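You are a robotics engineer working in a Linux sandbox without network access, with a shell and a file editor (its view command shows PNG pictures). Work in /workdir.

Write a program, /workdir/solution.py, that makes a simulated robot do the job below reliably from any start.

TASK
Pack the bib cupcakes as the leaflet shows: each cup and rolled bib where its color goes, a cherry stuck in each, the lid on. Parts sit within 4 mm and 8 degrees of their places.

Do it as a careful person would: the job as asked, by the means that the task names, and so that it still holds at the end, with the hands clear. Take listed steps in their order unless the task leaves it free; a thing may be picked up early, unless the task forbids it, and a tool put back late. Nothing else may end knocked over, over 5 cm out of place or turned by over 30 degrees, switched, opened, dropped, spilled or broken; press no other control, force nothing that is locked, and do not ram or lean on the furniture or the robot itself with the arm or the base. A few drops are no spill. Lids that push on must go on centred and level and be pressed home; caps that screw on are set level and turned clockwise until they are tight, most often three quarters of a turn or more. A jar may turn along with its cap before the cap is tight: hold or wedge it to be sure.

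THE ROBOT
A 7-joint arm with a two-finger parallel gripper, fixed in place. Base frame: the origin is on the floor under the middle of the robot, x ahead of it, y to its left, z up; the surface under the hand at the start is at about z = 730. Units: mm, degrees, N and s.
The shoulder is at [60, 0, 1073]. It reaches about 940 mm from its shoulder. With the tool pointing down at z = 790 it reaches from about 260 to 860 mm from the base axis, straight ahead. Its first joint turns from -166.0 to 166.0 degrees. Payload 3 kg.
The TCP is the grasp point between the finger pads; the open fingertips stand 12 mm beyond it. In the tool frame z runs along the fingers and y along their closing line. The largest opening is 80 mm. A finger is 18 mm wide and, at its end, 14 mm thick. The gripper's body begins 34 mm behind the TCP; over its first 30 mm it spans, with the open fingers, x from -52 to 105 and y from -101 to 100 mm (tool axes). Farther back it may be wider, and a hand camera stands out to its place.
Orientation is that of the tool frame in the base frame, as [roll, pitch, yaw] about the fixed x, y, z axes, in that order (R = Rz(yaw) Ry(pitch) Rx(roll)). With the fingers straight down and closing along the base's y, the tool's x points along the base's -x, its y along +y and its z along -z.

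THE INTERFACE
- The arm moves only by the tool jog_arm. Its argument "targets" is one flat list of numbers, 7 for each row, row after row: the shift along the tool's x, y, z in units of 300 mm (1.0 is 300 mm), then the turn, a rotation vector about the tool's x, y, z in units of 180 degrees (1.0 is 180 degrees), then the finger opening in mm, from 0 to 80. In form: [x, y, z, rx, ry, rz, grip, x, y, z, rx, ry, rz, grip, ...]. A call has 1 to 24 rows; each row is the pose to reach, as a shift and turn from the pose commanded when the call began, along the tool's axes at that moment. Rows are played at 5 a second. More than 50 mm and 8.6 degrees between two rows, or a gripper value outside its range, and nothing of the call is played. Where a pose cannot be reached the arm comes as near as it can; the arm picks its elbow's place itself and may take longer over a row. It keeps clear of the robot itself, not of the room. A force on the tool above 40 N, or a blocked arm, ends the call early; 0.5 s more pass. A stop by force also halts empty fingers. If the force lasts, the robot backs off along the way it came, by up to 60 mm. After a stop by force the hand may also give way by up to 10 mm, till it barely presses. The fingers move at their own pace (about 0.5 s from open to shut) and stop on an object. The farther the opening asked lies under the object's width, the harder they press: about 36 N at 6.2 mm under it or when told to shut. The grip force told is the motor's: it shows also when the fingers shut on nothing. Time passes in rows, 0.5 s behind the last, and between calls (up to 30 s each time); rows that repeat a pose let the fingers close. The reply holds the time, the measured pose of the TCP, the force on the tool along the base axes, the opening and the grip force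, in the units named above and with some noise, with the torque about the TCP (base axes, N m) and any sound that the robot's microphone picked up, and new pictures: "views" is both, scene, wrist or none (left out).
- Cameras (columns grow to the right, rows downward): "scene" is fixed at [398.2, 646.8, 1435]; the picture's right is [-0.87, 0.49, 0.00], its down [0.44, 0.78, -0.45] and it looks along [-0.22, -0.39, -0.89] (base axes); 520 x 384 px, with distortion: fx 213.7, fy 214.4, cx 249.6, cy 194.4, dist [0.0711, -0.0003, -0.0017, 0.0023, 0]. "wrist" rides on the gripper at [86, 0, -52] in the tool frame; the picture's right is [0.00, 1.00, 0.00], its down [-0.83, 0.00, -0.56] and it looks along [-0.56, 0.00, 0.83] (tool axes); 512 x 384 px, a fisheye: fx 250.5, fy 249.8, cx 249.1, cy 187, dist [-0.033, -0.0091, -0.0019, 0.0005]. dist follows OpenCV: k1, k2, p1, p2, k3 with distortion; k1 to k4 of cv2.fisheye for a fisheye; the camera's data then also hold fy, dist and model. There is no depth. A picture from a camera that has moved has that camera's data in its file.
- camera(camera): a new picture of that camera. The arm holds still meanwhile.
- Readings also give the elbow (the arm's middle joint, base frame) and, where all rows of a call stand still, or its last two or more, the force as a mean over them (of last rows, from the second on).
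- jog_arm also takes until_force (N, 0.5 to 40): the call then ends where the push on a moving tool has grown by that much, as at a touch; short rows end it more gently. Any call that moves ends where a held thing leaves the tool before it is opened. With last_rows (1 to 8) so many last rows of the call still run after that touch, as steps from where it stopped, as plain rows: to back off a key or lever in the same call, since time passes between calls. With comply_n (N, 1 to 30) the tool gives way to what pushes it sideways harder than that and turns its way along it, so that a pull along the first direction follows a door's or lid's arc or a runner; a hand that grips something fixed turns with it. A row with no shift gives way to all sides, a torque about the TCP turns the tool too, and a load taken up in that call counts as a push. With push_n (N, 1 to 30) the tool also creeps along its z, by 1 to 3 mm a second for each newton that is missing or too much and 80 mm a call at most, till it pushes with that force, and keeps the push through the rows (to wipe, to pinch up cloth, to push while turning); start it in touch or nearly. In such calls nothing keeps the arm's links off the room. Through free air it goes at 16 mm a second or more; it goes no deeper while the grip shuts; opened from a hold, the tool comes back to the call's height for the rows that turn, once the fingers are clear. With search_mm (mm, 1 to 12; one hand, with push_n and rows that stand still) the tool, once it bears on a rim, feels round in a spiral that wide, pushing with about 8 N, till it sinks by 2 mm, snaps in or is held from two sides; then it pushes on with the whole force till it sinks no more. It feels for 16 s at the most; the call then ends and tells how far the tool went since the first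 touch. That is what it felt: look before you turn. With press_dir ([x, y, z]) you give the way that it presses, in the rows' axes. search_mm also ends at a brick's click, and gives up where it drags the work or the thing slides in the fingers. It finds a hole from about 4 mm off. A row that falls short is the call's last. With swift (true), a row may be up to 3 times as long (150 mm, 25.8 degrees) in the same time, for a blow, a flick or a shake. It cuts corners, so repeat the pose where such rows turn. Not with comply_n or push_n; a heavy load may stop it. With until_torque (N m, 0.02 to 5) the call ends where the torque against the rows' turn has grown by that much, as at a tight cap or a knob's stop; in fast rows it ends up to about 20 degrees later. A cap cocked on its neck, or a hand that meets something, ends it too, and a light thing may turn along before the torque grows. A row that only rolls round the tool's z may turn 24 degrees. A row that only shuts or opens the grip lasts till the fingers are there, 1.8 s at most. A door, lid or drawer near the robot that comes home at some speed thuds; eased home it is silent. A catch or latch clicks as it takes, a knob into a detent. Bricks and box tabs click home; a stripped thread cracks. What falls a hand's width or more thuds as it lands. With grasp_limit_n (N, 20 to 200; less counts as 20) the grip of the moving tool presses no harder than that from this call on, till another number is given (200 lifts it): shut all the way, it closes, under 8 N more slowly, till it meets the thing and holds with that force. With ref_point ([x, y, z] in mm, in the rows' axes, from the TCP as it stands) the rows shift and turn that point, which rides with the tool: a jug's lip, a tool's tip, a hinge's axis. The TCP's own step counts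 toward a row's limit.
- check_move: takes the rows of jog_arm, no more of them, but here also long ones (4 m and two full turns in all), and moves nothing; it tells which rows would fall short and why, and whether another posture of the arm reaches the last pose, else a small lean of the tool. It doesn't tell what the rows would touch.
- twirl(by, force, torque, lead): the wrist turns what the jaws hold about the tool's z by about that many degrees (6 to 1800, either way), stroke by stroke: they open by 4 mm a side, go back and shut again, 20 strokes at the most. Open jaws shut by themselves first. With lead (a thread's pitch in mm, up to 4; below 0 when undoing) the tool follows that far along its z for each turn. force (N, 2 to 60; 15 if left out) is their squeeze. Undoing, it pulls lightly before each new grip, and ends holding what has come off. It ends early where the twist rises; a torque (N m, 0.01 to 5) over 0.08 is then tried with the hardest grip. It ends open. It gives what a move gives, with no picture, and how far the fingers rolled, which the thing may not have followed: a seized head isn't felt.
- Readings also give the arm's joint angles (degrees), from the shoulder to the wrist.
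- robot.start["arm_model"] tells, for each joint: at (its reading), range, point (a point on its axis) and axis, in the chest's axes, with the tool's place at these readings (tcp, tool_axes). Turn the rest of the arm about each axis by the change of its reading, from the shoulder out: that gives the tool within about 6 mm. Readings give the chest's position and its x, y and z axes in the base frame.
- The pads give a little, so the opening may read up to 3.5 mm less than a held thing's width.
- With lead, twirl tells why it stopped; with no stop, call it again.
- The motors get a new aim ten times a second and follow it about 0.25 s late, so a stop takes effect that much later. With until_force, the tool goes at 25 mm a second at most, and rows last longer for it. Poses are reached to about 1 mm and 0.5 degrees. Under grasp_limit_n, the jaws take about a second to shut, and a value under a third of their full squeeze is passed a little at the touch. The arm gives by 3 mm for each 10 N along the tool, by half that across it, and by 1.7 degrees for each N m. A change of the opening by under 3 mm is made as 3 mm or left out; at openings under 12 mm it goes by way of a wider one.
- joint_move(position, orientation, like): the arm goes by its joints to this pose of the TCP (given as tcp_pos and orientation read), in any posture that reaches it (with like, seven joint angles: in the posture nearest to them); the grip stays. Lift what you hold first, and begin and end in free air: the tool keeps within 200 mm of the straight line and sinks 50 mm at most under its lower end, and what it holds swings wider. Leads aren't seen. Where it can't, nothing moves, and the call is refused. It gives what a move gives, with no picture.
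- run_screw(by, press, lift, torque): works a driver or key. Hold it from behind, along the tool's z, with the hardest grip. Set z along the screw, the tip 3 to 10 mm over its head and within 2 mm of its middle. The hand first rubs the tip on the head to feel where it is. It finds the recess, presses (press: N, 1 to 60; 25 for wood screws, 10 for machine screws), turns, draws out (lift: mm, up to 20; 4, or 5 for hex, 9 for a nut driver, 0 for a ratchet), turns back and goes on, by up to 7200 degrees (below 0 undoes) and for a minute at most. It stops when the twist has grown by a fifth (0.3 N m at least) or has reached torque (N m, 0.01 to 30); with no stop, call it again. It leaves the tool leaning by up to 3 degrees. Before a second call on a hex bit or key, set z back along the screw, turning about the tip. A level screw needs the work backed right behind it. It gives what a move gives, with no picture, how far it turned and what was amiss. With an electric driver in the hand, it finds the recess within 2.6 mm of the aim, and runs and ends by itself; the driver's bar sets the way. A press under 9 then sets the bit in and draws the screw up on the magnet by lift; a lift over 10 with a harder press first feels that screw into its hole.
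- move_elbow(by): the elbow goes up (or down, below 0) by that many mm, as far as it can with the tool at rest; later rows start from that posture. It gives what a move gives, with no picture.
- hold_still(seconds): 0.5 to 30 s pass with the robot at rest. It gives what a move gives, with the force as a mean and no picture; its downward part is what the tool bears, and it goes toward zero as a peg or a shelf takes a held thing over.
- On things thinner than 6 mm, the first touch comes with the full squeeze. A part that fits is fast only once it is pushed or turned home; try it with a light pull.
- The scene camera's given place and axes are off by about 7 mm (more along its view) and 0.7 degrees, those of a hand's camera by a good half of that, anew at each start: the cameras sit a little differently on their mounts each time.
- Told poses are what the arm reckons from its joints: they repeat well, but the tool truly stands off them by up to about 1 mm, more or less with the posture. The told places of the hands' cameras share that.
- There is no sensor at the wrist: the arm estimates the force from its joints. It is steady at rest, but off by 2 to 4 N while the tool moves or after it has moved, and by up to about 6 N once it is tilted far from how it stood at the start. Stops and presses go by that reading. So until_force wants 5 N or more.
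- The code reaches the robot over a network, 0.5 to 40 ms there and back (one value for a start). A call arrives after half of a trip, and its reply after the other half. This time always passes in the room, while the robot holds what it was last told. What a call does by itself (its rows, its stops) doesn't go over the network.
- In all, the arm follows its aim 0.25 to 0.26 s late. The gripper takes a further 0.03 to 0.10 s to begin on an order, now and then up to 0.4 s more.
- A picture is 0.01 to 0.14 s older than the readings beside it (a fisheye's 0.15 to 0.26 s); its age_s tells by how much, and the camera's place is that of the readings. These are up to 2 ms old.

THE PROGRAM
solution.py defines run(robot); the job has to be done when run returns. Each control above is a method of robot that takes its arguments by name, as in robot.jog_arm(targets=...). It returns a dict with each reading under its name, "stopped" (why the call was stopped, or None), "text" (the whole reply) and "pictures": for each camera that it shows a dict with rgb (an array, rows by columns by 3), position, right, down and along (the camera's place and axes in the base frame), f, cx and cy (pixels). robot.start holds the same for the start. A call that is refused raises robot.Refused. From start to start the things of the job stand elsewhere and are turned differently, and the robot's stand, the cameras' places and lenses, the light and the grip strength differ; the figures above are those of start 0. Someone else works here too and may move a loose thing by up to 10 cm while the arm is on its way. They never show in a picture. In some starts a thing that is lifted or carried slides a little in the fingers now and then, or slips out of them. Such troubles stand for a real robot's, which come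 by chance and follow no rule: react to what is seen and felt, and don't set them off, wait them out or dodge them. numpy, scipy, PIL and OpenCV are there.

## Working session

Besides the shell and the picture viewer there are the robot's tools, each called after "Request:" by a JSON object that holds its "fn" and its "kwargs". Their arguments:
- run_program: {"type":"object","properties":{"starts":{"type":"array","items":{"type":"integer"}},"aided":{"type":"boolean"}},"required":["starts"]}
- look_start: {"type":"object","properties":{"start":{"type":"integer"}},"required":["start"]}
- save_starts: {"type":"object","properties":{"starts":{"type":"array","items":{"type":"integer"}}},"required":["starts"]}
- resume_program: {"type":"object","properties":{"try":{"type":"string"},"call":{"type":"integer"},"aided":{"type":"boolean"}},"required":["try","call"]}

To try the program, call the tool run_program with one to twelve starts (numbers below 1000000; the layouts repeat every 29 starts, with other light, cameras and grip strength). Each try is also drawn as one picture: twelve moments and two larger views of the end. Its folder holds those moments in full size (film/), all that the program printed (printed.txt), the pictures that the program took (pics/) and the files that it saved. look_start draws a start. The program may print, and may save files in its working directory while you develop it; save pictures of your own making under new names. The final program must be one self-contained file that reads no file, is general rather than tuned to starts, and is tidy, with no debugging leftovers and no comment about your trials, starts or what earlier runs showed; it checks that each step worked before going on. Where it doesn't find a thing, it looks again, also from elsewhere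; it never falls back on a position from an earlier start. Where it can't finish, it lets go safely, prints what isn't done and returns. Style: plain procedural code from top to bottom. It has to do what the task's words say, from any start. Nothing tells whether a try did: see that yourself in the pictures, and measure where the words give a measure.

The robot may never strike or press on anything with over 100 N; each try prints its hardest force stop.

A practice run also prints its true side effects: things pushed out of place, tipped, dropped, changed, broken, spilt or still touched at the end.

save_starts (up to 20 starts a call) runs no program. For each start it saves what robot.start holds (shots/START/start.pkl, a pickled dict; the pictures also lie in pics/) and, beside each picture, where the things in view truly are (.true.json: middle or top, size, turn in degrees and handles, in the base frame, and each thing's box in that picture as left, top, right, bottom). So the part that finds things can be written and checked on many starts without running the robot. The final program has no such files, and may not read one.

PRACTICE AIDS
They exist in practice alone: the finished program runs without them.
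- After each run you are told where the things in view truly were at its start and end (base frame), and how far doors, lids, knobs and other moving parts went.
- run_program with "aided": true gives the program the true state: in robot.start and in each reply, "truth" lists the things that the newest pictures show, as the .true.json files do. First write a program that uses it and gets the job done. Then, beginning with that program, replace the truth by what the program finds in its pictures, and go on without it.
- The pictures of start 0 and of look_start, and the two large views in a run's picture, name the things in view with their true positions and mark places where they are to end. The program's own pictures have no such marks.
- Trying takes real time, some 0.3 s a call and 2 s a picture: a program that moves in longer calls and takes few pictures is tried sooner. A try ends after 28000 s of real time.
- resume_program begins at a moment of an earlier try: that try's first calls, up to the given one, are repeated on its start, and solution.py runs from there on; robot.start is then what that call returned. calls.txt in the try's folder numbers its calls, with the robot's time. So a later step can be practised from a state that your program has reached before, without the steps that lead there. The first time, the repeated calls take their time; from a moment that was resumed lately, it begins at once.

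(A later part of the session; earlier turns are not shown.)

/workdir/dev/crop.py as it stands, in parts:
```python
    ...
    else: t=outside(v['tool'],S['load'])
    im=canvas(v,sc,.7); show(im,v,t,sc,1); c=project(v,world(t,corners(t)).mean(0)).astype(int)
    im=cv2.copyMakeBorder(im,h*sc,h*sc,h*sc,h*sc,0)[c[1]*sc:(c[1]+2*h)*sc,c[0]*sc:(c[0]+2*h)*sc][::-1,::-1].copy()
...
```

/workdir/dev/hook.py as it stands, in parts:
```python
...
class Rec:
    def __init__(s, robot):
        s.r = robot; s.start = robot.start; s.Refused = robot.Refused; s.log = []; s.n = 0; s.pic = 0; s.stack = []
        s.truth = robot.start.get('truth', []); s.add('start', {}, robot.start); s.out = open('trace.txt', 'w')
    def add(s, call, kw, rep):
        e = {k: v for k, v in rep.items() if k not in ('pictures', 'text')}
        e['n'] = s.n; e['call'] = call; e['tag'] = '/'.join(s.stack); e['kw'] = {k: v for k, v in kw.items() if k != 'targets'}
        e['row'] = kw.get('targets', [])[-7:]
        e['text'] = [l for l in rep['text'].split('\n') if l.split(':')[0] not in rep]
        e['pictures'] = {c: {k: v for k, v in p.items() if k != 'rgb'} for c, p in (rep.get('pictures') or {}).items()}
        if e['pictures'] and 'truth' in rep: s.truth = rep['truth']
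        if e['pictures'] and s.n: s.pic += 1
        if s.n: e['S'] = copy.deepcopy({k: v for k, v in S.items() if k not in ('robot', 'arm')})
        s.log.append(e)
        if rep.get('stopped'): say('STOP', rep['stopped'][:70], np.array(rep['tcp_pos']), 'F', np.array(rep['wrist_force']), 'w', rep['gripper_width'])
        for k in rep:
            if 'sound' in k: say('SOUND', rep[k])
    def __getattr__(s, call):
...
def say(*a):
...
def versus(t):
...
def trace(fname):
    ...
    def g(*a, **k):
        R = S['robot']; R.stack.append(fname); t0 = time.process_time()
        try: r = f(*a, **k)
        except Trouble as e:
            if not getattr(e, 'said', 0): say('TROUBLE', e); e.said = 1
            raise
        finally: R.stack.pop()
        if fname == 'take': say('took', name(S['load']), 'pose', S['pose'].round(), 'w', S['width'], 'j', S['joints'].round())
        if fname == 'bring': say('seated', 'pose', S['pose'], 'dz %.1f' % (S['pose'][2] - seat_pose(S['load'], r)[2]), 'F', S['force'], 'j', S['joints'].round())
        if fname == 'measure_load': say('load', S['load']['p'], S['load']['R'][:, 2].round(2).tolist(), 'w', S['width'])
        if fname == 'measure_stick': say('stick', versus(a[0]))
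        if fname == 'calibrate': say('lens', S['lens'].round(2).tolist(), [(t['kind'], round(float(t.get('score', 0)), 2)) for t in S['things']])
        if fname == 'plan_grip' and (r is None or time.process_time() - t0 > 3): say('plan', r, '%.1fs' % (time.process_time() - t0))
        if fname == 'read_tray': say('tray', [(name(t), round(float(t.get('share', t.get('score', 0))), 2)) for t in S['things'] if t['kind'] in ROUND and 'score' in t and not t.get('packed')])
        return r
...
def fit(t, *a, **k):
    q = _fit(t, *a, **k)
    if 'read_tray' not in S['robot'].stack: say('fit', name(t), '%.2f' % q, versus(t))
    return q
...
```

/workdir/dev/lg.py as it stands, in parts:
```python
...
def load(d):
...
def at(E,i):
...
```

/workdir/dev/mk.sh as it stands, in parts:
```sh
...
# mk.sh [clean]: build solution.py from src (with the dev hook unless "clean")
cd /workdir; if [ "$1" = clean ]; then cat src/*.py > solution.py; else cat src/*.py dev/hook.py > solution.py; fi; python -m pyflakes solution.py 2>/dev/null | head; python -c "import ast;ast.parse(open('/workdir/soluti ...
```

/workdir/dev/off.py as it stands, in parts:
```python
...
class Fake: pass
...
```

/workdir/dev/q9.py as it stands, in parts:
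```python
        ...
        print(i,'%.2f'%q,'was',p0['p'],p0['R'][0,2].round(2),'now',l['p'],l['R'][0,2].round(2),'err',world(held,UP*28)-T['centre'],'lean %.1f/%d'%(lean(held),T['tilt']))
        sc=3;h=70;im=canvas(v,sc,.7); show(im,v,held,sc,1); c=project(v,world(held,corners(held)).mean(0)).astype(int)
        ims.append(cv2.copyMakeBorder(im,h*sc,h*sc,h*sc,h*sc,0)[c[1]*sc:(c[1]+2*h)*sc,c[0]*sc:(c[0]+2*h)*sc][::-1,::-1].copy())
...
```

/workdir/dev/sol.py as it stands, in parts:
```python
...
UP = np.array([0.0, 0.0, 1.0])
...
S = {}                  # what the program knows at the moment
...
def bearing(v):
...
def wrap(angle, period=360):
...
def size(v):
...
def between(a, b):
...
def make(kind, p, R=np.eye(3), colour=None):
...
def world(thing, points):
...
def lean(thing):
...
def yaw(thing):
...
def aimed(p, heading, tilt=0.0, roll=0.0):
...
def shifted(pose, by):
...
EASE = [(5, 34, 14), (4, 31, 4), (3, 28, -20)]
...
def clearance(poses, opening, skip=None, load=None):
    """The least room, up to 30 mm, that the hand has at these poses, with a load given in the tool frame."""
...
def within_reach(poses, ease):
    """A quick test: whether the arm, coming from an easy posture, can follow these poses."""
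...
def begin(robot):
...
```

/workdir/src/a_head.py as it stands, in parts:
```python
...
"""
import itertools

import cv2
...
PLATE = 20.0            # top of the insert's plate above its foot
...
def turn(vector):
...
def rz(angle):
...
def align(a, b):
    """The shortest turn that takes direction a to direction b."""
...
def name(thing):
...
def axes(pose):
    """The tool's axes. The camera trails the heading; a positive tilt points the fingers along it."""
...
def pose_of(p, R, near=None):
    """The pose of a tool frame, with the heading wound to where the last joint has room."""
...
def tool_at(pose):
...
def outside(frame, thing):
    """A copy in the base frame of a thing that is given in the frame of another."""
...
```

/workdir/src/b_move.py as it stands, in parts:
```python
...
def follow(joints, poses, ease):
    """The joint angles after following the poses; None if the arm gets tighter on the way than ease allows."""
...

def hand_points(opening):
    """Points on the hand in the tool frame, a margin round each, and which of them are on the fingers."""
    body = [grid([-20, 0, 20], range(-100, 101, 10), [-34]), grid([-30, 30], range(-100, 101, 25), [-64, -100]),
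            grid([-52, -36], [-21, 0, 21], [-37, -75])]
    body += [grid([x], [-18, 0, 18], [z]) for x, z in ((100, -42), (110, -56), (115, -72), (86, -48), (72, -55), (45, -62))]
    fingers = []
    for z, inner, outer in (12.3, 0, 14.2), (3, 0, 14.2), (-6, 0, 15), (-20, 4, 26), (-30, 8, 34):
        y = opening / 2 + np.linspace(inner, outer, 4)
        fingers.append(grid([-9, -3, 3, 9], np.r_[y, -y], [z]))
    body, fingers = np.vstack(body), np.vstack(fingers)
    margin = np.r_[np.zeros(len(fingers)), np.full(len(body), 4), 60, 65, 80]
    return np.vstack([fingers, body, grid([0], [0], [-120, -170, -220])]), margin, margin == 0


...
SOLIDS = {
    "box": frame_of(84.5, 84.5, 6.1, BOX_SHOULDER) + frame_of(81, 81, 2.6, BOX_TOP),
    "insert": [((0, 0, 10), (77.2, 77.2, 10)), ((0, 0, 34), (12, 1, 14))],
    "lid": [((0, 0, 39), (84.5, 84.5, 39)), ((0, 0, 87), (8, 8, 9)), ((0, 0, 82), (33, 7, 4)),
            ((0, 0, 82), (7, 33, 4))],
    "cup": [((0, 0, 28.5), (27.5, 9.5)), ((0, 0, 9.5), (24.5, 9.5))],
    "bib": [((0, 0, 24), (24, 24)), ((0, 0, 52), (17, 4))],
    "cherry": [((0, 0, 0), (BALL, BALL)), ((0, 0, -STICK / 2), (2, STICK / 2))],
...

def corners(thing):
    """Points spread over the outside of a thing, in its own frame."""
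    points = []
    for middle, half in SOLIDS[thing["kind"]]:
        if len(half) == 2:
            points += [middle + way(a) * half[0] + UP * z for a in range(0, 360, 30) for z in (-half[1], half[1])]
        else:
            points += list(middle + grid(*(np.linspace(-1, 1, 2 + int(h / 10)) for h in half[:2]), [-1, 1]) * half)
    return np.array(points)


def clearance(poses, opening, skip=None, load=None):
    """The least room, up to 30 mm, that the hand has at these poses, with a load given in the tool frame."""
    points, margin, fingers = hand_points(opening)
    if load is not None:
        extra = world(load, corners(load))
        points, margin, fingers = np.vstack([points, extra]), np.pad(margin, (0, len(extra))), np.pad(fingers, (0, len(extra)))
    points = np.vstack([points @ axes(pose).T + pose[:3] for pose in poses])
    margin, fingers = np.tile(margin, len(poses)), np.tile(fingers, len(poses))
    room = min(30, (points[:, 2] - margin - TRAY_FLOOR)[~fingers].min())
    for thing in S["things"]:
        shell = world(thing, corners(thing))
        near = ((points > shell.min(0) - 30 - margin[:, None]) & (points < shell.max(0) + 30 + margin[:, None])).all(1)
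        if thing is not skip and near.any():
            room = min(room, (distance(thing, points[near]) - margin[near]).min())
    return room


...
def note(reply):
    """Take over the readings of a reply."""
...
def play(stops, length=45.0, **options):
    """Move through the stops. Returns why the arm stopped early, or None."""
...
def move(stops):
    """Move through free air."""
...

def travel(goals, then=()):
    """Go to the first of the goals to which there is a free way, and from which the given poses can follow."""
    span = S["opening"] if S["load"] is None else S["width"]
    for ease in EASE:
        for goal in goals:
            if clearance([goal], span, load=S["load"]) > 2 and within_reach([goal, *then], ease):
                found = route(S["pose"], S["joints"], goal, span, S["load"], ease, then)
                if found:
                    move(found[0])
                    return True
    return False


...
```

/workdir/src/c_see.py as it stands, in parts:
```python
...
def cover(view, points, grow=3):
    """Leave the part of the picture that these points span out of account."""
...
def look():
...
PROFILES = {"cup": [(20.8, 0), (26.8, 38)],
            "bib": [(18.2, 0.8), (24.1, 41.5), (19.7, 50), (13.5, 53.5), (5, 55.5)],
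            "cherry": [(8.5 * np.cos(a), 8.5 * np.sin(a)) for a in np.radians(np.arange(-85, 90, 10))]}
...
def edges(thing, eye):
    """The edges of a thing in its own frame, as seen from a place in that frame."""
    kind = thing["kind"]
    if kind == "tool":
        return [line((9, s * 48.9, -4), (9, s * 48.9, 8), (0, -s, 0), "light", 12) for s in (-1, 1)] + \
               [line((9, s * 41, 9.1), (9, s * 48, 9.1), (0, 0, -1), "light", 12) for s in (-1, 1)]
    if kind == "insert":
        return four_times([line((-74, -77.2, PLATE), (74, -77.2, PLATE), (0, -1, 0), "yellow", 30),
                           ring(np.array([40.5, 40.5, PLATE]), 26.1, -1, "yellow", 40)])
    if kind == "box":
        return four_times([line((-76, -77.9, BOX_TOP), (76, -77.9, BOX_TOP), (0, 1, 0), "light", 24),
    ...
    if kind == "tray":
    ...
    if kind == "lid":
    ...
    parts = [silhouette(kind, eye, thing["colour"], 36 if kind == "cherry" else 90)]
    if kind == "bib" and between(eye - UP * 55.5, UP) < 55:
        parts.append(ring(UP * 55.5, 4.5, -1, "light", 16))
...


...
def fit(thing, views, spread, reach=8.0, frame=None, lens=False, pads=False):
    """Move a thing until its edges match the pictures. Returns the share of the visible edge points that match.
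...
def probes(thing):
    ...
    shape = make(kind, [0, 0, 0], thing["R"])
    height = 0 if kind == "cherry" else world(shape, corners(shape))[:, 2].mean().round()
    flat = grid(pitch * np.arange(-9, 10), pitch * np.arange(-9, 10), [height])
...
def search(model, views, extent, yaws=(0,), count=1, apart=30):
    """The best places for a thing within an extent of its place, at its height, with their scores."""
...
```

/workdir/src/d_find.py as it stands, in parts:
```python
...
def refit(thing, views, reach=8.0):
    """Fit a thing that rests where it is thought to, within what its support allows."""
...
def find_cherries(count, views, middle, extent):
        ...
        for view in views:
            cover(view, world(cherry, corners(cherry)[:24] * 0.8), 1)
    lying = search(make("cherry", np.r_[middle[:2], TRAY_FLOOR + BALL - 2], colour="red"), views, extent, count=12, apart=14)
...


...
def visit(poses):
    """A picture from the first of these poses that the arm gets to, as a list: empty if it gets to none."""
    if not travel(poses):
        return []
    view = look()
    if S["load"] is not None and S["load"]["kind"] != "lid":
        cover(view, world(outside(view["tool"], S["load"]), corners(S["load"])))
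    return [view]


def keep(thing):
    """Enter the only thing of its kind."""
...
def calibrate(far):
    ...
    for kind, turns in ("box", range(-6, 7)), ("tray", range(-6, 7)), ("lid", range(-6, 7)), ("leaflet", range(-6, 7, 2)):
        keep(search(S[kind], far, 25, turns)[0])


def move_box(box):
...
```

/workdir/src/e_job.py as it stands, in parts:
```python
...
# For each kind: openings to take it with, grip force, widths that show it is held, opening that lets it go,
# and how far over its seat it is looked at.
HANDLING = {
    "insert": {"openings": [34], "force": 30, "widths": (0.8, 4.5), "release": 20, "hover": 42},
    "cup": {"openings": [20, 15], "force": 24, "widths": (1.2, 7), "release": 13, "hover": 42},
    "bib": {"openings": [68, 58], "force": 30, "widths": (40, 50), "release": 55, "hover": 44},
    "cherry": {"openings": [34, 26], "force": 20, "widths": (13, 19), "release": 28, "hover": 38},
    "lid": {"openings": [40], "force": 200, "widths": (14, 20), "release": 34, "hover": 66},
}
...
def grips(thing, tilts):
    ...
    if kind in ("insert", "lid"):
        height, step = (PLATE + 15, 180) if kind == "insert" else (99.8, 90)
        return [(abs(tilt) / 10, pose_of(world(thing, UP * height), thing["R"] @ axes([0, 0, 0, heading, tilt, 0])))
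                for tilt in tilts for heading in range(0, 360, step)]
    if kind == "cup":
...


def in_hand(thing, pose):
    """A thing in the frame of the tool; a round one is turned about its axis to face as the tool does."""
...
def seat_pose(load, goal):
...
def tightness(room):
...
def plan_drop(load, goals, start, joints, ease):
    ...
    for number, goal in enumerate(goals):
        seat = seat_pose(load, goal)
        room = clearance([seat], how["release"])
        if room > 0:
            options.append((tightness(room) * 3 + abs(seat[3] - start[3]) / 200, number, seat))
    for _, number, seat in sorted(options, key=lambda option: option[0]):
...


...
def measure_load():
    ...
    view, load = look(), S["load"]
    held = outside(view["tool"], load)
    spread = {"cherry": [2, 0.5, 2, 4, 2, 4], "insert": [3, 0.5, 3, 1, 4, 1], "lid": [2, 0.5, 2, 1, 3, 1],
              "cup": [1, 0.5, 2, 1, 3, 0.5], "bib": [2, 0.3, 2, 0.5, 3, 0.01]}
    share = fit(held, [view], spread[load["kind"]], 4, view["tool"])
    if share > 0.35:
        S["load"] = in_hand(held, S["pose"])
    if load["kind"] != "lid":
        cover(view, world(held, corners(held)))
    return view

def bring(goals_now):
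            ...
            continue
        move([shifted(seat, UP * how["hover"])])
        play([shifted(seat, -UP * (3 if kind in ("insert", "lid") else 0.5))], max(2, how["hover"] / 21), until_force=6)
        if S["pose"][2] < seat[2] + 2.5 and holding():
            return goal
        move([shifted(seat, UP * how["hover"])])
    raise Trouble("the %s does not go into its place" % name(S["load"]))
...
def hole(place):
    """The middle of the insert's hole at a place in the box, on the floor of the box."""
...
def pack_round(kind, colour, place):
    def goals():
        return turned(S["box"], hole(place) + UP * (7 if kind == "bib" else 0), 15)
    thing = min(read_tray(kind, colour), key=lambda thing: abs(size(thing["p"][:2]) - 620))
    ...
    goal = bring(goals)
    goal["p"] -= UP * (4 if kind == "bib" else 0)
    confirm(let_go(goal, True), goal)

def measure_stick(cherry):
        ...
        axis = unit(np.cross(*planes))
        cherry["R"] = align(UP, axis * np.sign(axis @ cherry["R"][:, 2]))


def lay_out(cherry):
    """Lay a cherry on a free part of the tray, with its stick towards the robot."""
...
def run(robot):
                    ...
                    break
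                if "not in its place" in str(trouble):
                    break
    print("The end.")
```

View /workdir/dev/a.png

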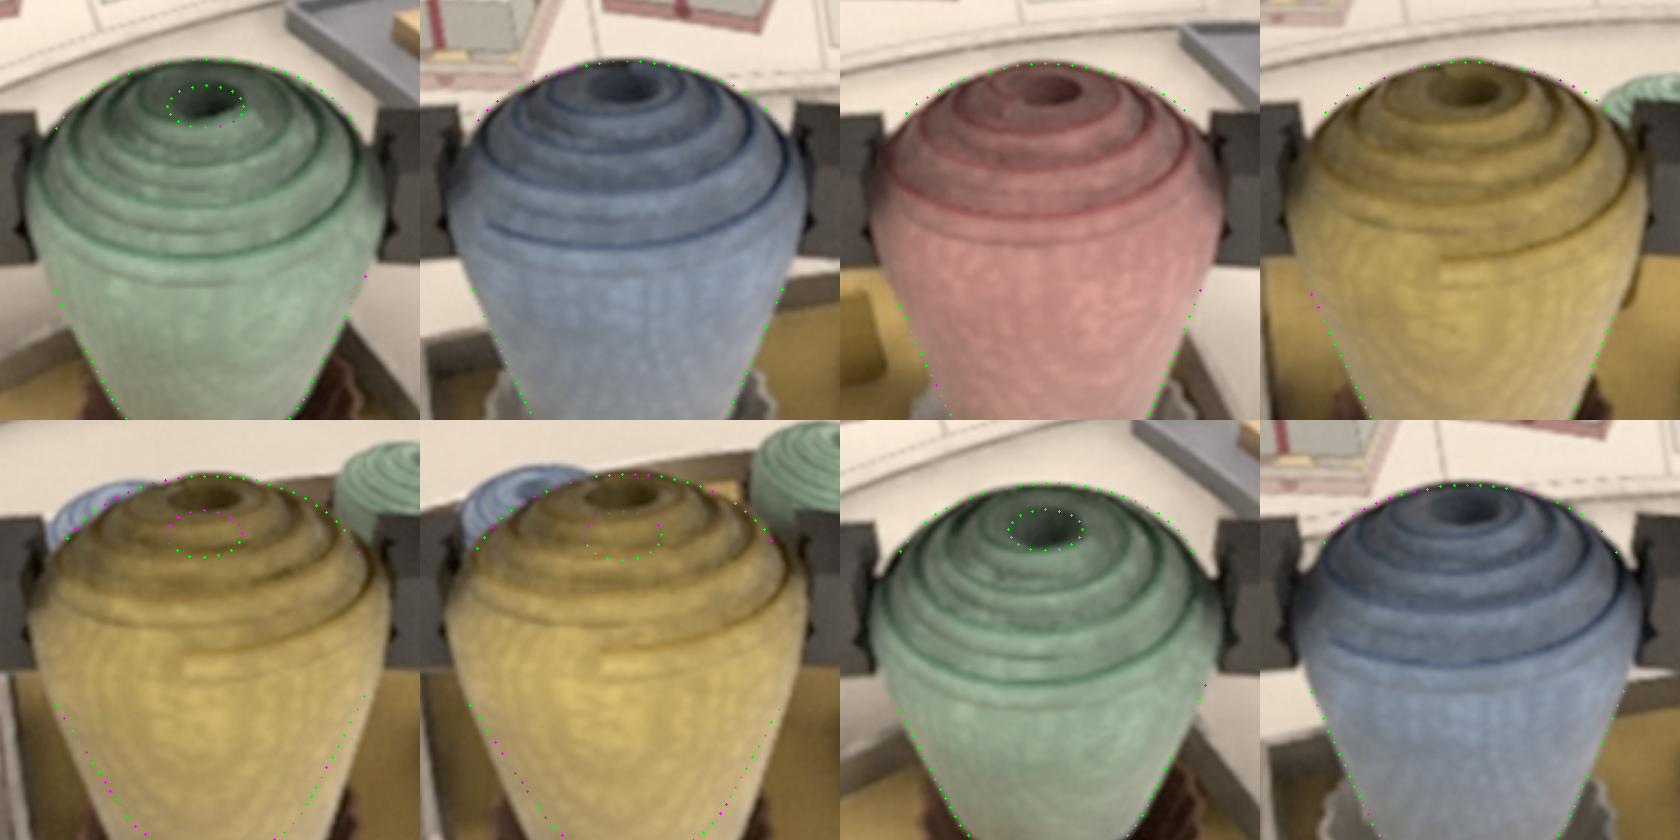

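```bash
cd /workdir; python - <<'E'
s=open('src/c_see.py').read()
s=s.replace("(19.7, 50), (13.5, 53.5), (5, 55.5)]","(19.1, 50), (12, 54.2), (5, 55.9)]")
s=s.replace("between(eye - UP * 55.5, UP) < 55:","between(eye - UP * 55.5, UP) < 66:")
open('src/c_see.py','w').write(s)
E
cd dev; python q9.py; cat > r1.py <<'E'
from off import *
from multiprocessing import Pool
def setup(n):
    R=Fake(); R.start=pickle.load(open('/workdir/shots/%d/start.pkl'%n,'rb')); begin(R)
    T={}
    for f in glob.glob('/workdir/shots/%d/pics/*.true.json'%n):
        J=json.load(open(f)); J=J if isinstance(J,list) else J['things']
        for t in J: T[(t['name'],tuple(t['centre']))]=t
    return [x for x in map(from_truth,T.values()) if x]
def one(n):
    T=setup(n); g=lambda k:[t for t in T if t['kind']==k]
    ly=sum(lean(t)>45 for t in g('cherry'))
    if not g('box'): return n,ly,None
    box=g('box')[0]; base=[box]+g('lid')+g('tray')+[make('insert',world(box,UP*4),box['R'])]
    places=sorted([world(box,[x,y,7]) for x in(-40.5,40.5) for y in(-40.5,40.5)],key=lambda p:size(p[:2]))
    base+=[make('bib',p) for p in places]; out=[]
    for full in 0,1:
      for tilt in 39,30,-53:
        row=[]
        for p in places:
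            S['things']=base+[make('cherry',q+UP*66.7) for q in places if q is not p and full]
            ok=[0,0]
            for h in range(0,360,10):
                seat=aimed(p+UP*68.7,h,tilt)
                if clearance([seat],28)>0:
                    for e in 0,1: ok[e]+=within_reach([shifted(seat,UP*38),seat],EASE[e])
            row.append('%d/%d'%tuple(ok))
        out.append(' '.join('%5s'%x for x in row))
    return n,'%d/%d'%(ly,len(g('cherry'))),int(size(box['p'][:2])),int(wrap(yaw(box)-bearing(box['p']),90)),' |'.join(out)
if __name__=='__main__':
    for r in Pool(8).map(one,range(29)): print(*r)
E
nproc; time python r1.py
```

```text
32 1.00 was [-5.4  0.  44.6] 0.13 now [-4.8  0.3 44.2] 0.12 err [-0.5  0.9  0.7] lean 1.2/0
36 0.86 was [ 0.7 -0.  45. ] -0.0 now [ 0.8  0.2 44.2] -0.0 err [-0.8  0.2  0.9] lean 0.3/0
40 0.91 was [-0.6 -0.  44.4] -0.0 now [-0.5 -0.2 44. ] -0.0 err [-0.9  0.6  1. ] lean 0.5/1
44 0.88 was [ 1.  -0.  45.3] -0.0 now [ 2.2 -0.1 44.6] -0.0 err [-1.   0.1  1.1] lean 0.2/0
45 0.59 was [-7.5 -0.1 47.7] 0.13 now [-5.5  0.2 46.9] 0.06 err [ 4.8  4.6 -2.2] lean 4.0/13
46 0.54 was [-7.6 -0.1 46.9] 0.19 now [-6.3 -0.6 45. ] 0.23 err [ 2.   1.7 -1.2] lean 2.0/17
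32 0.99 was [-5.9  0.  47.5] 0.14 now [-5.7  0.3 46.7] 0.14 err [-1.3  0.5  0.9] lean 0.5/0
36 0.87 was [ 0.3 -0.  47.8] -0.0 now [-1.1  0.4 46.7] -0.0 err [-1.3  0.6  0.7] lean 0.2/0
2
0 2/4 636 38   0/0   0/0   0/0   0/0 |  0/0   0/0   0/0   0/0 |  0/0   0/0   0/0   0/0 |  0/0   0/0   0/0   0/0 |  0/0   0/0   0/0   0/0 |  0/0   0/0   0/0   0/0
1 3/4 625 -6   0/0   0/0   0/0   0/0 |  0/0   0/0   0/0   0/0 |  0/0   0/0   0/0   0/0 |  0/0   0/0   0/0   0/0 |  0/0   0/0   0/0   0/0 |  0/0   0/0   0/0   0/0
2 4/4 661 24   0/0   0/0   0/0   0/0 |  0/0   0/0   0/0   0/0 |  0/0   0/0   0/0   0/0 |  0/0   0/0   0/0   0/0 |  0/0   0/0   0/0   0/0 |  0/0   0/0   0/0   0/0
3 1/4 622 -17   0/0   0/0   0/0   0/0 |  0/0   0/0   0/0   0/0 |  0/0   0/0   0/0   0/0 |  0/0   0/0   0/0   0/0 |  0/0   0/0   0/0   0/0 |  0/0   0/0   0/0   0/0
4 4/4 670 14   0/0   0/0   0/0   0/0 |  0/0   0/0   0/0   0/0 |  0/0   0/0   0/0   0/0 |  0/0   0/0   0/0   0/0 |  0/0   0/0   0/0   0/0 |  0/0   0/0   0/0   0/0
5 4/4 664 -39   0/0   0/0   0/0   0/0 |  0/0   0/0   0/0   0/0 |  0/0   0/0   0/0   0/0 |  0/0   0/0   0/0   0/0 |  0/0   0/0   0/0   0/0 |  0/0   0/0   0/0   0/0
6 1/4 578 -17   0/0   0/0   0/0   0/0 |  0/0   0/0   0/0   0/0 |  0/0   0/0   0/0   0/0 |  0/0   0/0   0/0   0/0 |  0/0   0/0   0/0   0/0 |  0/0   0/0   0/0   0/0
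7 4/4 622 -25   0/0   0/0   0/0   0/0 |  0/0   0/0   0/0   0/0 |  0/0   0/0   0/0   0/0 |  0/0   0/0   0/0   0/0 |  0/0   0/0   0/0   0/0 |  0/0   0/0   0/0   0/0
8 1/4 589 -12   0/0   0/0   0/0   0/0 |  0/0   0/0   0/0   0/0 |  0/0   0/0   0/0   0/0 |  0/0   0/0   0/0   0/0 |  0/0   0/0   0/0   0/0 |  0/0   0/0   0/0   0/0
9 1/4 696 12   0/0   0/0   0/0   0/0 |  0/0   0/0   0/0   0/0 |  0/0   0/0   0/0   0/0 |  0/0   0/0   0/0   0/0 |  0/0   0/0   0/0   0/0 |  0/0   0/0   0/0   0/0
10 3/3 647 -2   0/0   0/0   0/0   0/0 |  0/0   0/0   0/0   0/0 |  0/0   0/0   0/0   0/0 |  0/0   0/0   0/0   0/0 |  0/0   0/0   0/0   0/0 |  0/0   0/0   0/0   0/0
11 1/3 634 9   0/0   0/0   0/0   0/0 |  0/0   0/0   0/0   0/0 |  0/0   0/0   0/0   0/0 |  0/0   0/0   0/0   0/0 |  0/0   0/0   0/0   0/0 |  0/0   0/0   0/0   0/0
12 2/4 665 -11   0/0   0/0   0/0   0/0 |  0/0   0/0   0/0   0/0 |  0/0   0/0   0/0   0/0 |  0/0   0/0   0/0   0/0 |  0/0   0/0   0/0   0/0 |  0/0   0/0   0/0   0/0
13 2/4 660 42   0/0   0/0   0/0   0/0 |  0/0   0/0   0/0   0/0 |  0/0   0/0   0/0   0/0 |  0/0   0/0   0/0   0/0 |  0/0   0/0   0/0   0/0 |  0/0   0/0   0/0   0/0
14 3/4 513 26   0/0   0/0   0/0   0/0 |  0/0   0/0   0/0   0/0 |  0/0   0/0   0/0   0/0 |  0/0   0/0   0/0   0/0 |  0/0   0/0   0/0   0/0 |  0/0   0/0   0/0   0/0
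15 2/4 627 -38   0/0   0/0   0/0   0/0 |  0/0   0/0   0/0   0/0 |  0/0   0/0   0/0   0/0 |  0/0   0/0   0/0   0/0 |  0/0   0/0   0/0   0/0 |  0/0   0/0   0/0   0/0
16 2/3 646 18   0/0   0/0   0/0   0/0 |  0/0   0/0   0/0   0/0 |  0/0   0/0   0/0   0/0 |  0/0   0/0   0/0   0/0 |  0/0   0/0   0/0   0/0 |  0/0   0/0   0/0   0/0
17 3/4 709 44   0/0   0/0   0/0   0/0 |  0/0   0/0   0/0   0/0 |  0/0   0/0   0/0   0/0 |  0/0   0/0   0/0   0/0 |  0/0   0/0   0/0   0/0 |  0/0   0/0   0/0   0/0
18 1/4 681 17   0/0   0/0   0/0   0/0 |  0/0   0/0   0/0   0/0 |  0/0   0/0   0/0   0/0 |  0/0   0/0   0/0   0/0 |  0/0   0/0   0/0   0/0 |  0/0   0/0   0/0   0/0
19 1/4 718 3   0/0   0/0   0/0   0/0 |  0/0   0/0   0/0   0/0 |  0/0   0/0   0/0   0/0 |  0/0   0/0   0/0   0/0 |  0/0   0/0   0/0   0/0 |  0/0   0/0   0/0   0/0
20 2/4 640 5   0/0   0/0   0/0   0/0 |  0/0   0/0   0/0   0/0 |  0/0   0/0   0/0   0/0 |  0/0   0/0   0/0   0/0 |  0/0   0/0   0/0   0/0 |  0/0   0/0   0/0   0/0
21 4/4 653 -31   0/0   0/0   0/0   0/0 |  0/0   0/0   0/0   0/0 |  0/0   0/0   0/0   0/0 |  0/0   0/0   0/0   0/0 |  0/0   0/0   0/0   0/0 |  0/0   0/0   0/0   0/0
22 1/4 679 -33   0/0   0/0   0/0   0/0 |  0/0   0/0   0/0   0/0 |  0/0   0/0   0/0   0/0 |  0/0   0/0   0/0   0/0 |  0/0   0/0   0/0   0/0 |  0/0   0/0   0/0   0/0
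23 2/3 702 -16   0/0   0/0   0/0   0/0 |  0/0   0/0   0/0   0/0 |  0/0   0/0   0/0   0/0 |  0/0   0/0   0/0   0/0 |  0/0   0/0   0/0   0/0 |  0/0   0/0   0/0   0/0
24 1/4 716 38   0/0   0/0   0/0   0/0 |  0/0   0/0   0/0   0/0 |  0/0   0/0   0/0   0/0 |  0/0   0/0   0/0   0/0 |  0/0   0/0   0/0   0/0 |  0/0   0/0   0/0   0/0
25 2/4 695 -22   0/0   0/0   0/0   0/0 |  0/0   0/0   0/0   0/0 |  0/0   0/0   0/0   0/0 |  0/0   0/0   0/0   0/0 |  0/0   0/0   0/0   0/0 |  0/0   0/0   0/0   0/0
26 1/4 651 -2   0/0   0/0   0/0   0/0 |  0/0   0/0   0/0   0/0 |  0/0   0/0   0/0   0/0 |  0/0   0/0   0/0   0/0 |  0/0   0/0   0/0   0/0 |  0/0   0/0   0/0   0/0
27 1/2 707 -4   0/0   0/0   0/0   0/0 |  0/0   0/0   0/0   0/0 |  0/0   0/0   0/0   0/0 |  0/0   0/0   0/0   0/0 |  0/0   0/0   0/0   0/0 |  0/0   0/0   0/0   0/0
28 3/4 769 -5   0/0   0/0   0/0   0/0 |  0/0   0/0   0/0   0/0 |  0/0   0/0   0/0   0/0 |  0/0   0/0   0/0   0/0 |  0/0   0/0   0/0   0/0 |  0/0   0/0   0/0   0/0
real	0m48.322s
user	1m35.593s
sys	0m0.075s
```

```bash
cd /workdir/dev; sed -i 's/seat=aimed(p+UP\*68.7,h,tilt)/seat=aimed(p+UP*73.5,h,tilt)/; s/Pool(8)/Pool(2)/; s/for tilt in 39,30,-53:/for tilt in 39,-53:/; s/range(0,360,10)/range(0,360,15)/' r1.py; time python r1.py
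```

```text
0 2/4 636 38   4/5 10/11   5/5   8/9 |11/12 12/12 10/11   8/8 |  4/5 10/11   5/5   8/9 |  8/9 10/10   9/9   6/6
1 3/4 625 -6   8/9   4/5 12/12   8/8 |15/16 15/16 14/14 12/12 |  8/9   4/5 12/12   8/8 |10/10 11/12   9/9   8/8
2 4/4 661 24   4/5 10/10   6/7   7/7 |13/14 12/12  9/10   8/8 |  4/5 10/10   6/7   7/7 |10/11 10/10   7/8   7/7
3 1/4 622 -17   8/9   4/5 12/12   9/9 |13/14 14/14 12/12   9/9 |  8/9   4/5 12/12   9/9 |10/11 12/12 10/10   7/7
4 4/4 670 14   3/4   9/9   3/4   6/7 |11/11 11/12   6/7   7/7 |  3/4   9/9   3/4   6/7 |  9/9  9/10   5/6   5/5
5 4/4 664 -39   5/5   4/4 11/11   5/5 |11/12  9/10   9/9   6/6 |  5/5   4/4 11/11   5/5 |  8/9   8/9   8/8   4/4
6 1/4 578 -17   7/7   3/4 12/12   9/9 |11/12 12/13 14/14 12/13 |  7/7   3/4 12/12   9/9 |  8/9 10/11 11/11 10/11
7 4/4 622 -25   7/8   5/6 12/13  9/10 |13/14 14/15 15/16 11/13 |  7/8   5/6 12/13  9/10 | 9/10 11/12 12/13  8/10
8 1/4 589 -12   8/9   5/6 12/12 10/10 |11/12 11/12 15/15 14/14 |  8/9   5/6 12/12 10/10 |  8/9  9/10 12/12 12/12
9 1/4 696 12   3/4   9/9   3/3   6/6 |13/14 12/12   8/8   8/8 |  3/4   9/9   3/3   6/6 |  8/9   8/8   5/5   5/5
10 3/3 647 -2   7/8   3/3 10/11   3/6 |11/12 11/11   9/9   7/7 |  7/8   3/3 10/11   3/6 |  9/9   9/9   7/7   6/6
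11 1/3 634 9   5/6 10/10   7/7 11/12 |11/12 11/11 11/11 11/11 |  5/6 10/10   7/7 11/12 | 9/10   9/9   8/8   9/9
12 2/4 665 -11   7/7   2/3   8/9   4/5 |11/12 10/11   8/8   6/7 |  7/7   2/3   8/9   4/5 |  8/9   8/9   6/6   5/6
13 2/4 660 42   6/6 11/11   6/6   6/6 |13/14 12/12 11/11   9/9 |  6/6 11/11   6/6   6/6 |10/11 11/11 10/10   7/7
14 3/4 513 26   6/7 10/11   7/8 12/12 |11/12 11/12 15/16 14/15 |  6/7 10/11   7/8 12/12 |  8/9  9/10 12/13 12/12
15 2/4 627 -38   6/7   6/6 11/12 10/10 |11/12 13/14 13/13   8/8 |  6/7   6/6 11/12 10/10 |  8/9 11/12 11/11   6/6
16 2/3 646 18   3/3   9/9   6/6   8/8 |11/12 11/11 10/11   8/8 |  3/3   9/9   6/6   8/8 |  8/9   9/9   8/9   6/6
17 3/4 709 44   6/6   7/7   2/3   5/5 |11/12   8/8  8/10   6/6 |  6/6   7/7   2/3   5/5 |  8/9   7/7   7/8   5/5
18 1/4 681 17   4/5  9/10   3/4   7/7 |11/12 10/10   8/8   7/7 |  4/5  9/10   3/4   7/7 |  8/9   8/8   6/6   5/5
19 1/4 718 3   5/5  9/10   3/4   7/8 |11/11 10/11   6/7   6/7 |  5/5  9/10   3/4   7/8 |  9/9   8/9   5/6   4/5
20 2/4 640 5   5/5  9/10   7/7 11/12 |11/12 11/11 10/10   8/9 |  5/5  9/10   7/7 11/12 | 9/10   9/9   9/9   6/7
21 4/4 653 -31   7/7   5/5 12/12   5/6 |13/14 12/13 10/10   8/8 |  7/7   5/5 12/12   5/6 | 9/10 10/11   9/9   5/5
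22 1/4 679 -33   6/7   5/5  9/10   5/5 |13/14 10/10   9/9   6/6 |  6/7   5/5  9/10   5/5 |10/11   9/9   8/8   5/5
23 2/3 702 -16   6/7   2/3   7/7   4/4 |12/13 10/10   9/9   5/5 |  6/7   2/3   7/7   4/4 | 9/10   8/8   6/6   4/4
24 1/4 716 38   4/5   7/7   2/3   5/5 |12/13 10/10   8/9   6/6 |  4/5   7/7   2/3   5/5 |  8/9   8/8   6/6   5/5
25 2/4 695 -22   6/7   3/4   7/7   5/5 |15/16 12/12 10/10   7/8 |  6/7   3/4   7/7   5/5 | 9/10 10/10   7/7   5/6
26 1/4 651 -2   8/8   3/4 10/11   6/6 |15/16 15/16 11/11 10/10 |  8/8   3/4 10/11   6/6 |10/10 11/12   7/7   7/7
27 1/2 707 -4   7/8   3/3   5/6   3/4 |10/11   9/9   7/7   4/4 |  7/8   3/3   5/6   3/4 |  9/9   7/7   5/5   3/3
28 3/4 769 -5   7/9   3/3   5/5   4/4 |  7/8   7/7   5/6   5/5 |  7/9   3/3   5/5   4/4 |  6/6   6/6   3/3   3/3
real	0m57.269s
user	1m43.553s
sys	0m0.091s
```

```bash
cd /workdir; cp -r src dev/src_ctx3; python - <<'E'
s=open('src/a_head.py').read()
s=s.replace("import itertools\n","import functools\nimport itertools\n")
open('src/a_head.py','w').write(s)

s=open('src/b_move.py').read()
s=s.replace("def hand_points(opening):","@functools.lru_cache\ndef hand_points(opening):")
s=s.replace("np.full(len(body), 4), 60, 65, 80]","np.full(len(body), 3), 60, 65, 80]")
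s=s.replace('''"bib": [((0, 0, 24), (24, 24)), ((0, 0, 52), (17, 4))],''','''"bib": [((0, 0, 23), (24, 23)), ((0, 0, 48.5), (20, 3)), ((0, 0, 53.5), (13, 2.2))],''')
s=s.replace('''def corners(thing):
    """Points spread over the outside of a thing, in its own frame."""
    points = []
    for middle, half in SOLIDS[thing["kind"]]:''','''@functools.lru_cache
def corners(kind):
    """Points spread over the outside of a kind of thing, in its own frame."""
    points = []
    for middle, half in SOLIDS[kind]:''')
s=s.replace('''    return np.array(points)


def clearance''','''    return np.array(points)


def shell(thing):
    return world(thing, corners(thing["kind"]))


def clearance''')
s=s.replace("extra = world(load, corners(load))","extra = shell(load)")
s=s.replace('''        shell = world(thing, corners(thing))
        near = ((points > shell.min(0) - 30 - margin[:, None]) & (points < shell.max(0) + 30 + margin[:, None])).all(1)
''','''        low, high = shell(thing).min(0), shell(thing).max(0)
        near = (abs(points - (low + high) / 2) - (high - low) / 2).max(1) < room + margin
''')
s=s.replace("near = (abs(points - (low + high) / 2) - (high - low) / 2).max(1) < room + margin","near = (abs(points - (low + high) / 2) - (high - low) / 2).max(1) < room + margin + 1")
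s=s.replace('''def travel(goals, then=()):
    """Go to the first of the goals to which there is a free way, and from which the given poses can follow."""
''','''def raise_elbow():
    """Bring the elbow back over the arm's plane, from which it drifts as the hand turns."""
    if abs(S["joints"][2]) > 15:
        note(S["robot"].move_elbow(by=200))


def travel(goals, then=()):
    """Go to the first of the goals to which there is a free way, and from which the given poses can follow."""
''')
open('src/b_move.py','w').write(s)

s=open('src/c_see.py').read()
s=s.replace("world(shape, corners(shape))[:, 2]","shell(shape)[:, 2]")
open('src/c_see.py','w').write(s)

s=open('src/d_find.py').read()
s=s.replace('corners(cherry)[:24]','corners("cherry")[:24]')
s=s.replace('cover(view, world(outside(view["tool"], S["load"]), corners(S["load"])))','cover(view, shell(outside(view["tool"], S["load"])))')
s=s.replace('''    if not travel(poses):
        return []
    view = look()''','''    if not travel(poses):
        return []
    raise_elbow()
    view = look()''')
s=s.replace('''        keep(search(S[kind], far, 25, turns)[0])
''','''        keep(search(S[kind], far, 25, turns)[0])
    refit(S["lid"], far + near, 6)
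''')
open('src/d_find.py','w').write(s)

s=open('src/e_job.py').read()
s=s.replace('''# and how far over its seat it is looked at.''','''# how far over its seat it is looked at, and how far it may be left to sink by itself.''')
s=s.replace('"hover": 42},\n    "cup"','"hover": 42, "drop": 0},\n    "cup"').replace('"hover": 42},\n    "bib"','"hover": 42, "drop": 2},\n    "bib"')
s=s.replace('"hover": 44}','"hover": 44, "drop": 7}').replace('"hover": 38}','"hover": 38, "drop": 7}').replace('"hover": 66}','"hover": 66, "drop": 0}')
s=s.replace('''        height, step = (PLATE + 15, 180) if kind == "insert" else (99.8, 90)
        return [(abs(tilt) / 10, pose_of(world(thing, UP * height), thing["R"] @ axes([0, 0, 0, heading, tilt, 0])))
                for tilt in tilts for heading in range(0, 360, step)]''','''        heights, step = ((PLATE + 19, PLATE + 27), 180) if kind == "insert" else ((99.8,), 90)
        return [(abs(tilt) / 10 + (height - heights[0]) / 3,
                 pose_of(world(thing, UP * height), thing["R"] @ axes([0, 0, 0, heading, tilt, 0])))
                for tilt in tilts for heading in range(0, 360, step) for height in heights]''')
s=s.replace('''        seat = seat_pose(load, goal)
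        room = clearance([seat], how["release"])
        if room > 0:
            options.append((tightness(room) * 3 + abs(seat[3] - start[3]) / 200, number, seat))''','''        seat = seat_pose(load, goal)
        room = clearance([shifted(seat, UP * how["drop"])], how["release"])
        if room > 1:
            options.append((tightness(room) * 3 + abs(seat[3] - start[3]) / 200, number, seat))''')
s=s.replace('''    share = fit(held, [view], spread[load["kind"]], 4, view["tool"])
    if share > 0.35:
        S["load"] = in_hand(held, S["pose"])
    if load["kind"] != "lid":
        cover(view, world(held, corners(held)))
    return view''','''    best, least = outside(view["tool"], load), 0.35
    for angle, x, z in [(0, 0, 0)] + list(itertools.product((0, -12, 12), (0, -4, 4), (0, 5))):
        held = outside(view["tool"], outside(make("slide", [x, 0, z], turn([0, angle, 0])), load))
        share = fit(held, [view], spread[load["kind"]], 4, view["tool"])
        if share > least:
            best, least = held, share + 0.08
        if least > 0.85:
            break
    S["load"] = in_hand(best, S["pose"])
    if load["kind"] != "lid":
        cover(view, shell(best))
    return view''')
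s=s.replace('''    held = outside(view["tool"], load)
    spread =''','''    spread =''')
s=s.replace('''        move([shifted(seat, UP * how["hover"])])
        play([shifted(seat, -UP * (3''','''        move([shifted(seat, UP * how["hover"])])
        for _ in range(how["drop"]):
            if min(clearance([seat], opening) for opening in (S["width"], how["release"])) < 1.2:
                seat = shifted(seat, UP)
        play([shifted(seat, -UP * (3''')
s=s.replace('''hole(place) + UP * (7 if kind == "bib" else 0), 15)''','''hole(place) + UP * (3 if kind == "bib" else 0), 15)''')
s=s.replace('''    goal["p"] -= UP * (4 if kind == "bib" else 0)
''','')
s=s.replace('''        cherry["R"] = align(UP, axis * np.sign(axis @ cherry["R"][:, 2]))
''','''        cherry["R"] = align(UP, axis * np.sign(axis @ cherry["R"][:, 2]))
    if lean(cherry) < 85:
        cherry["R"] = rz(bearing(cherry["R"][:, 2])) @ turn([0, 78, 0])
''')
s=s.replace('''                if "not in its place" in str(trouble):
                    break
''','''                if "not in its place" in str(trouble):
                    break
        else:
            return
''')
open('src/e_job.py','w').write(s)

s=open('dev/hook.py').read()
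s=s.replace("""    if 'read_tray' not in S['robot'].stack: say('fit', name(t), '%.2f' % q, versus(t))""","""    if 'read_tray' not in S['robot'].stack and 'measure_load' not in S['robot'].stack: say('fit', name(t), '%.2f' % q, versus(t))
    if 'measure_load' in S['robot'].stack: S['robot'].shares.append(round(float(q), 2))""")
s=s.replace("s.stack = []","s.stack = []; s.shares = []")
s=s.replace("""say('load', S['load']['p'], S['load']['R'][:, 2].round(2).tolist(), 'w', S['width'])""","""say('load', S['load']['p'], S['load']['R'][:, 2].round(2).tolist(), 'w', S['width'], versus(outside(tool_at(S['pose']), S['load'])), R.shares[0], max(R.shares), len(R.shares)); R.shares = []""")
s=s.replace("""        for k in rep:
            if 'sound' in k""","""        if call == 'move_elbow': say('elbow', np.array(rep['joint angles']).round(), 't', rep['time_s'], 'moved', np.array(rep['tcp_pos']) - S['pose'][:3])
        for k in rep:
            if 'sound' in k""")
open('dev/hook.py','w').write(s)
E
grep -n "corners(" src/* dev/{crop,q9}.py | cut -c1-150; sed -i 's/world(t,corners(t))/shell(t)/; s/world(held,corners(held))/shell(held)/' dev/crop.py dev/q9.py; dev/mk.sh
```

```text
src/b_move.py:90:def corners(kind):
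src/b_move.py:102:    return world(thing, corners(thing["kind"]))
src/d_find.py:94:            cover(view, world(cherry, corners("cherry")[:24] * 0.8), 1)
dev/crop.py:8:    im=canvas(v,sc,.7); show(im,v,t,sc,1); c=project(v,world(t,corners(t)).mean(0)).astype(int)
dev/q9.py:10:        sc=3;h=70;im=canvas(v,sc,.7); show(im,v,held,sc,1); c=project(v,world(held,corners(held)).mean(0)).astype(int)
1431 solution.py
```

Request:
{"fn": "run_program", "kwargs": {"starts": [70,60,72], "aided": true}}

```text
start 70: the program ran to its end; ended at 169 s after 96 calls; force stops 0; side effects: none; picture: runs/023_start70/film.png
truly, at the start (base frame, mm): cupcake box middle [378.0, 548.0, 748.0], turned -46.0 degrees; card insert middle [128.0, 693.0, 759.0], turned -47.0 degrees; clear lid middle [269.0, 826.0, 783.0], turned -47.0 degrees; baking cup middle [445.0, 301.0, 754.0], turned -25.0 degrees; rolled bib middle [663.0, 380.0, 763.0], turned -45.0 degrees; felt cherry pick middle [661.0, 500.0, 757.0], turned -45.0 degrees; baking cup middle [589.0, 189.0, 754.0], turned -45.0 degrees; rolled bib middle [538.0, 373.0, 763.0], turned 25.0 degrees; felt cherry pick middle [702.0, 458.0, 757.0], turned -45.0 degrees; baking cup middle [610.0, 327.0, 754.0], turned -156.0 degrees; rolled bib middle [530.0, 247.0, 763.0], turned 95.0 degrees; felt cherry pick middle [718.0, 338.0, 741.0], turned -79.0 degrees; baking cup middle [591.0, 448.0, 754.0], turned -104.0 degrees; rolled bib middle [680.0, 271.0, 763.0], turned -20.0 degrees; felt cherry pick middle [748.0, 373.0, 741.0], turned 173.0 degrees; lid tray middle [200.0, 761.0, 736.0], turned -47.0 degrees
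truly, at the end (base frame, mm): cupcake box middle [378.0, 548.0, 748.0], turned -46.0 degrees; card insert middle [378.0, 548.0, 758.0], turned -46.0 degrees; clear lid middle [269.0, 826.0, 783.0], turned -47.0 degrees; baking cup middle [378.0, 491.0, 753.0], turned -29.0 degrees; rolled bib middle [663.0, 380.0, 763.0], turned -45.0 degrees; felt cherry pick middle [660.0, 499.0, 757.0], turned -45.0 degrees; baking cup middle [321.0, 549.0, 753.0], turned -37.0 degrees; rolled bib middle [538.0, 372.0, 763.0], turned 25.0 degrees; felt cherry pick middle [699.0, 458.0, 757.0], turned -45.0 degrees; baking cup middle [610.0, 327.0, 754.0], turned -156.0 degrees; rolled bib middle [530.0, 247.0, 763.0], turned 95.0 degrees; felt cherry pick middle [718.0, 337.0, 741.0], turned -78.0 degrees; baking cup middle [591.0, 448.0, 754.0], turned -104.0 degrees; rolled bib middle [679.0, 271.0, 763.0], turned -20.0 degrees; felt cherry pick middle [747.0, 373.0, 741.0], turned 173.0 degrees; bib tray middle [625.0, 342.0, 739.0], turned -45.0 degrees
Trouble: the grip on the brown cup failed
Trouble: the white cup is not where it was
Trouble: the white cup is not where it was
Trouble: the white cup is not where it was

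start 60: the program ran to its end; ended at 183 s after 98 calls; force stops 0; side effects: none; picture: runs/023_start60/film.png
truly, at the start (base frame, mm): cupcake box middle [377.0, 544.0, 748.0], turned 170.0 degrees; card insert middle [123.0, 687.0, 759.0], turned -53.0 degrees; clear lid middle [277.0, 802.0, 783.0], turned -53.0 degrees; baking cup middle [467.0, 318.0, 754.0], turned 91.0 degrees; rolled bib middle [658.0, 366.0, 763.0], turned 65.0 degrees; felt cherry pick middle [620.0, 496.0, 741.0], turned 134.0 degrees; baking cup middle [606.0, 177.0, 754.0], turned -24.0 degrees; rolled bib middle [538.0, 373.0, 763.0], turned 25.0 degrees; felt cherry pick middle [686.0, 434.0, 741.0], turned -143.0 degrees; baking cup middle [597.0, 314.0, 754.0], turned -45.0 degrees; rolled bib middle [563.0, 242.0, 763.0], turned -146.0 degrees; felt cherry pick middle [699.0, 302.0, 741.0], turned 176.0 degrees; baking cup middle [605.0, 439.0, 754.0], turned -45.0 degrees; rolled bib middle [655.0, 255.0, 763.0], turned 165.0 degrees; bib tray middle [626.0, 343.0, 739.0], turned -45.0 degrees
truly, at the end (base frame, mm): cupcake box middle [377.0, 544.0, 748.0], turned 170.0 degrees; card insert middle [377.0, 544.0, 758.0], turned -10.0 degrees; clear lid middle [277.0, 802.0, 783.0], turned -53.0 degrees; baking cup middle [344.0, 592.0, 753.0], turned -158.0 degrees; rolled bib middle [658.0, 366.0, 763.0], turned 65.0 degrees; felt cherry pick middle [620.0, 496.0, 741.0], turned 134.0 degrees; baking cup middle [425.0, 577.0, 753.0], turned -37.0 degrees; rolled bib middle [538.0, 373.0, 763.0], turned 25.0 degrees; felt cherry pick middle [686.0, 434.0, 741.0], turned -143.0 degrees; baking cup middle [597.0, 314.0, 754.0], turned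 -45.0 degrees; rolled bib middle [563.0, 242.0, 763.0], turned -146.0 degrees; felt cherry pick middle [699.0, 302.0, 741.0], turned 176.0 degrees; baking cup middle [605.0, 439.0, 754.0], turned -45.0 degrees; rolled bib middle [655.0, 255.0, 763.0], turned 165.0 degrees; felt cherry pick middle [734.0, 375.0, 741.0], turned -133.0 degrees; bib tray middle [626.0, 343.0, 739.0], turned -45.0 degrees
Trouble: the white cup is not where it was
Trouble: the white cup is not where it was
Trouble: the white cup is not where it was

start 72: the program ran to its end; ended at 144 s after 81 calls; force stops 0; side effects: none; picture: runs/023_start72/film.png
truly, at the start (base frame, mm): cupcake box middle [364.0, 362.0, 748.0], turned -19.0 degrees; card insert middle [121.0, 555.0, 759.0], turned -50.0 degrees; clear lid middle [268.0, 679.0, 783.0], turned -50.0 degrees; baking cup middle [465.0, 165.0, 754.0], turned -44.0 degrees; rolled bib middle [628.0, 231.0, 763.0], turned -137.0 degrees; felt cherry pick middle [653.0, 360.0, 757.0], turned -45.0 degrees; baking cup middle [584.0, 49.0, 754.0], turned -44.0 degrees; rolled bib middle [531.0, 232.0, 763.0], turned 26.0 degrees; felt cherry pick middle [725.0, 247.0, 741.0], turned -77.0 degrees; baking cup middle [590.0, 174.0, 754.0], turned -44.0 degrees; rolled bib middle [525.0, 107.0, 763.0], turned 96.0 degrees; felt cherry pick middle [721.0, 164.0, 741.0], turned 101.0 degrees; baking cup middle [579.0, 300.0, 754.0], turned -58.0 degrees; rolled bib middle [645.0, 102.0, 763.0], turned 175.0 degrees; felt cherry pick middle [667.0, 295.0, 741.0], turned -171.0 degrees
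truly, at the end (base frame, mm): cupcake box middle [364.0, 362.0, 748.0], turned -18.0 degrees; card insert middle [364.0, 362.0, 758.0], turned -19.0 degrees; clear lid middle [268.0, 679.0, 783.0], turned -50.0 degrees; baking cup middle [465.0, 165.0, 754.0], turned -44.0 degrees; rolled bib middle [628.0, 231.0, 763.0], turned -137.0 degrees; felt cherry pick middle [653.0, 360.0, 757.0], turned -45.0 degrees; baking cup middle [584.0, 49.0, 754.0], turned -44.0 degrees; rolled bib middle [531.0, 232.0, 763.0], turned 26.0 degrees; felt cherry pick middle [725.0, 247.0, 741.0], turned -77.0 degrees; baking cup middle [312.0, 336.0, 753.0], turned 28.0 degrees; rolled bib middle [525.0, 107.0, 763.0], turned 96.0 degrees; felt cherry pick middle [721.0, 164.0, 741.0], turned 101.0 degrees; baking cup middle [579.0, 300.0, 754.0], turned -58.0 degrees; rolled bib middle [645.0, 102.0, 763.0], turned 175.0 degrees; felt cherry pick middle [667.0, 295.0, 741.0], turned -171.0 degrees; bib tray middle [619.0, 203.0, 739.0], turned -44.0 degrees
Trouble: the white cup is not where it was
Trouble: the white cup is not where it was
Trouble: the white cup is not where it was
```

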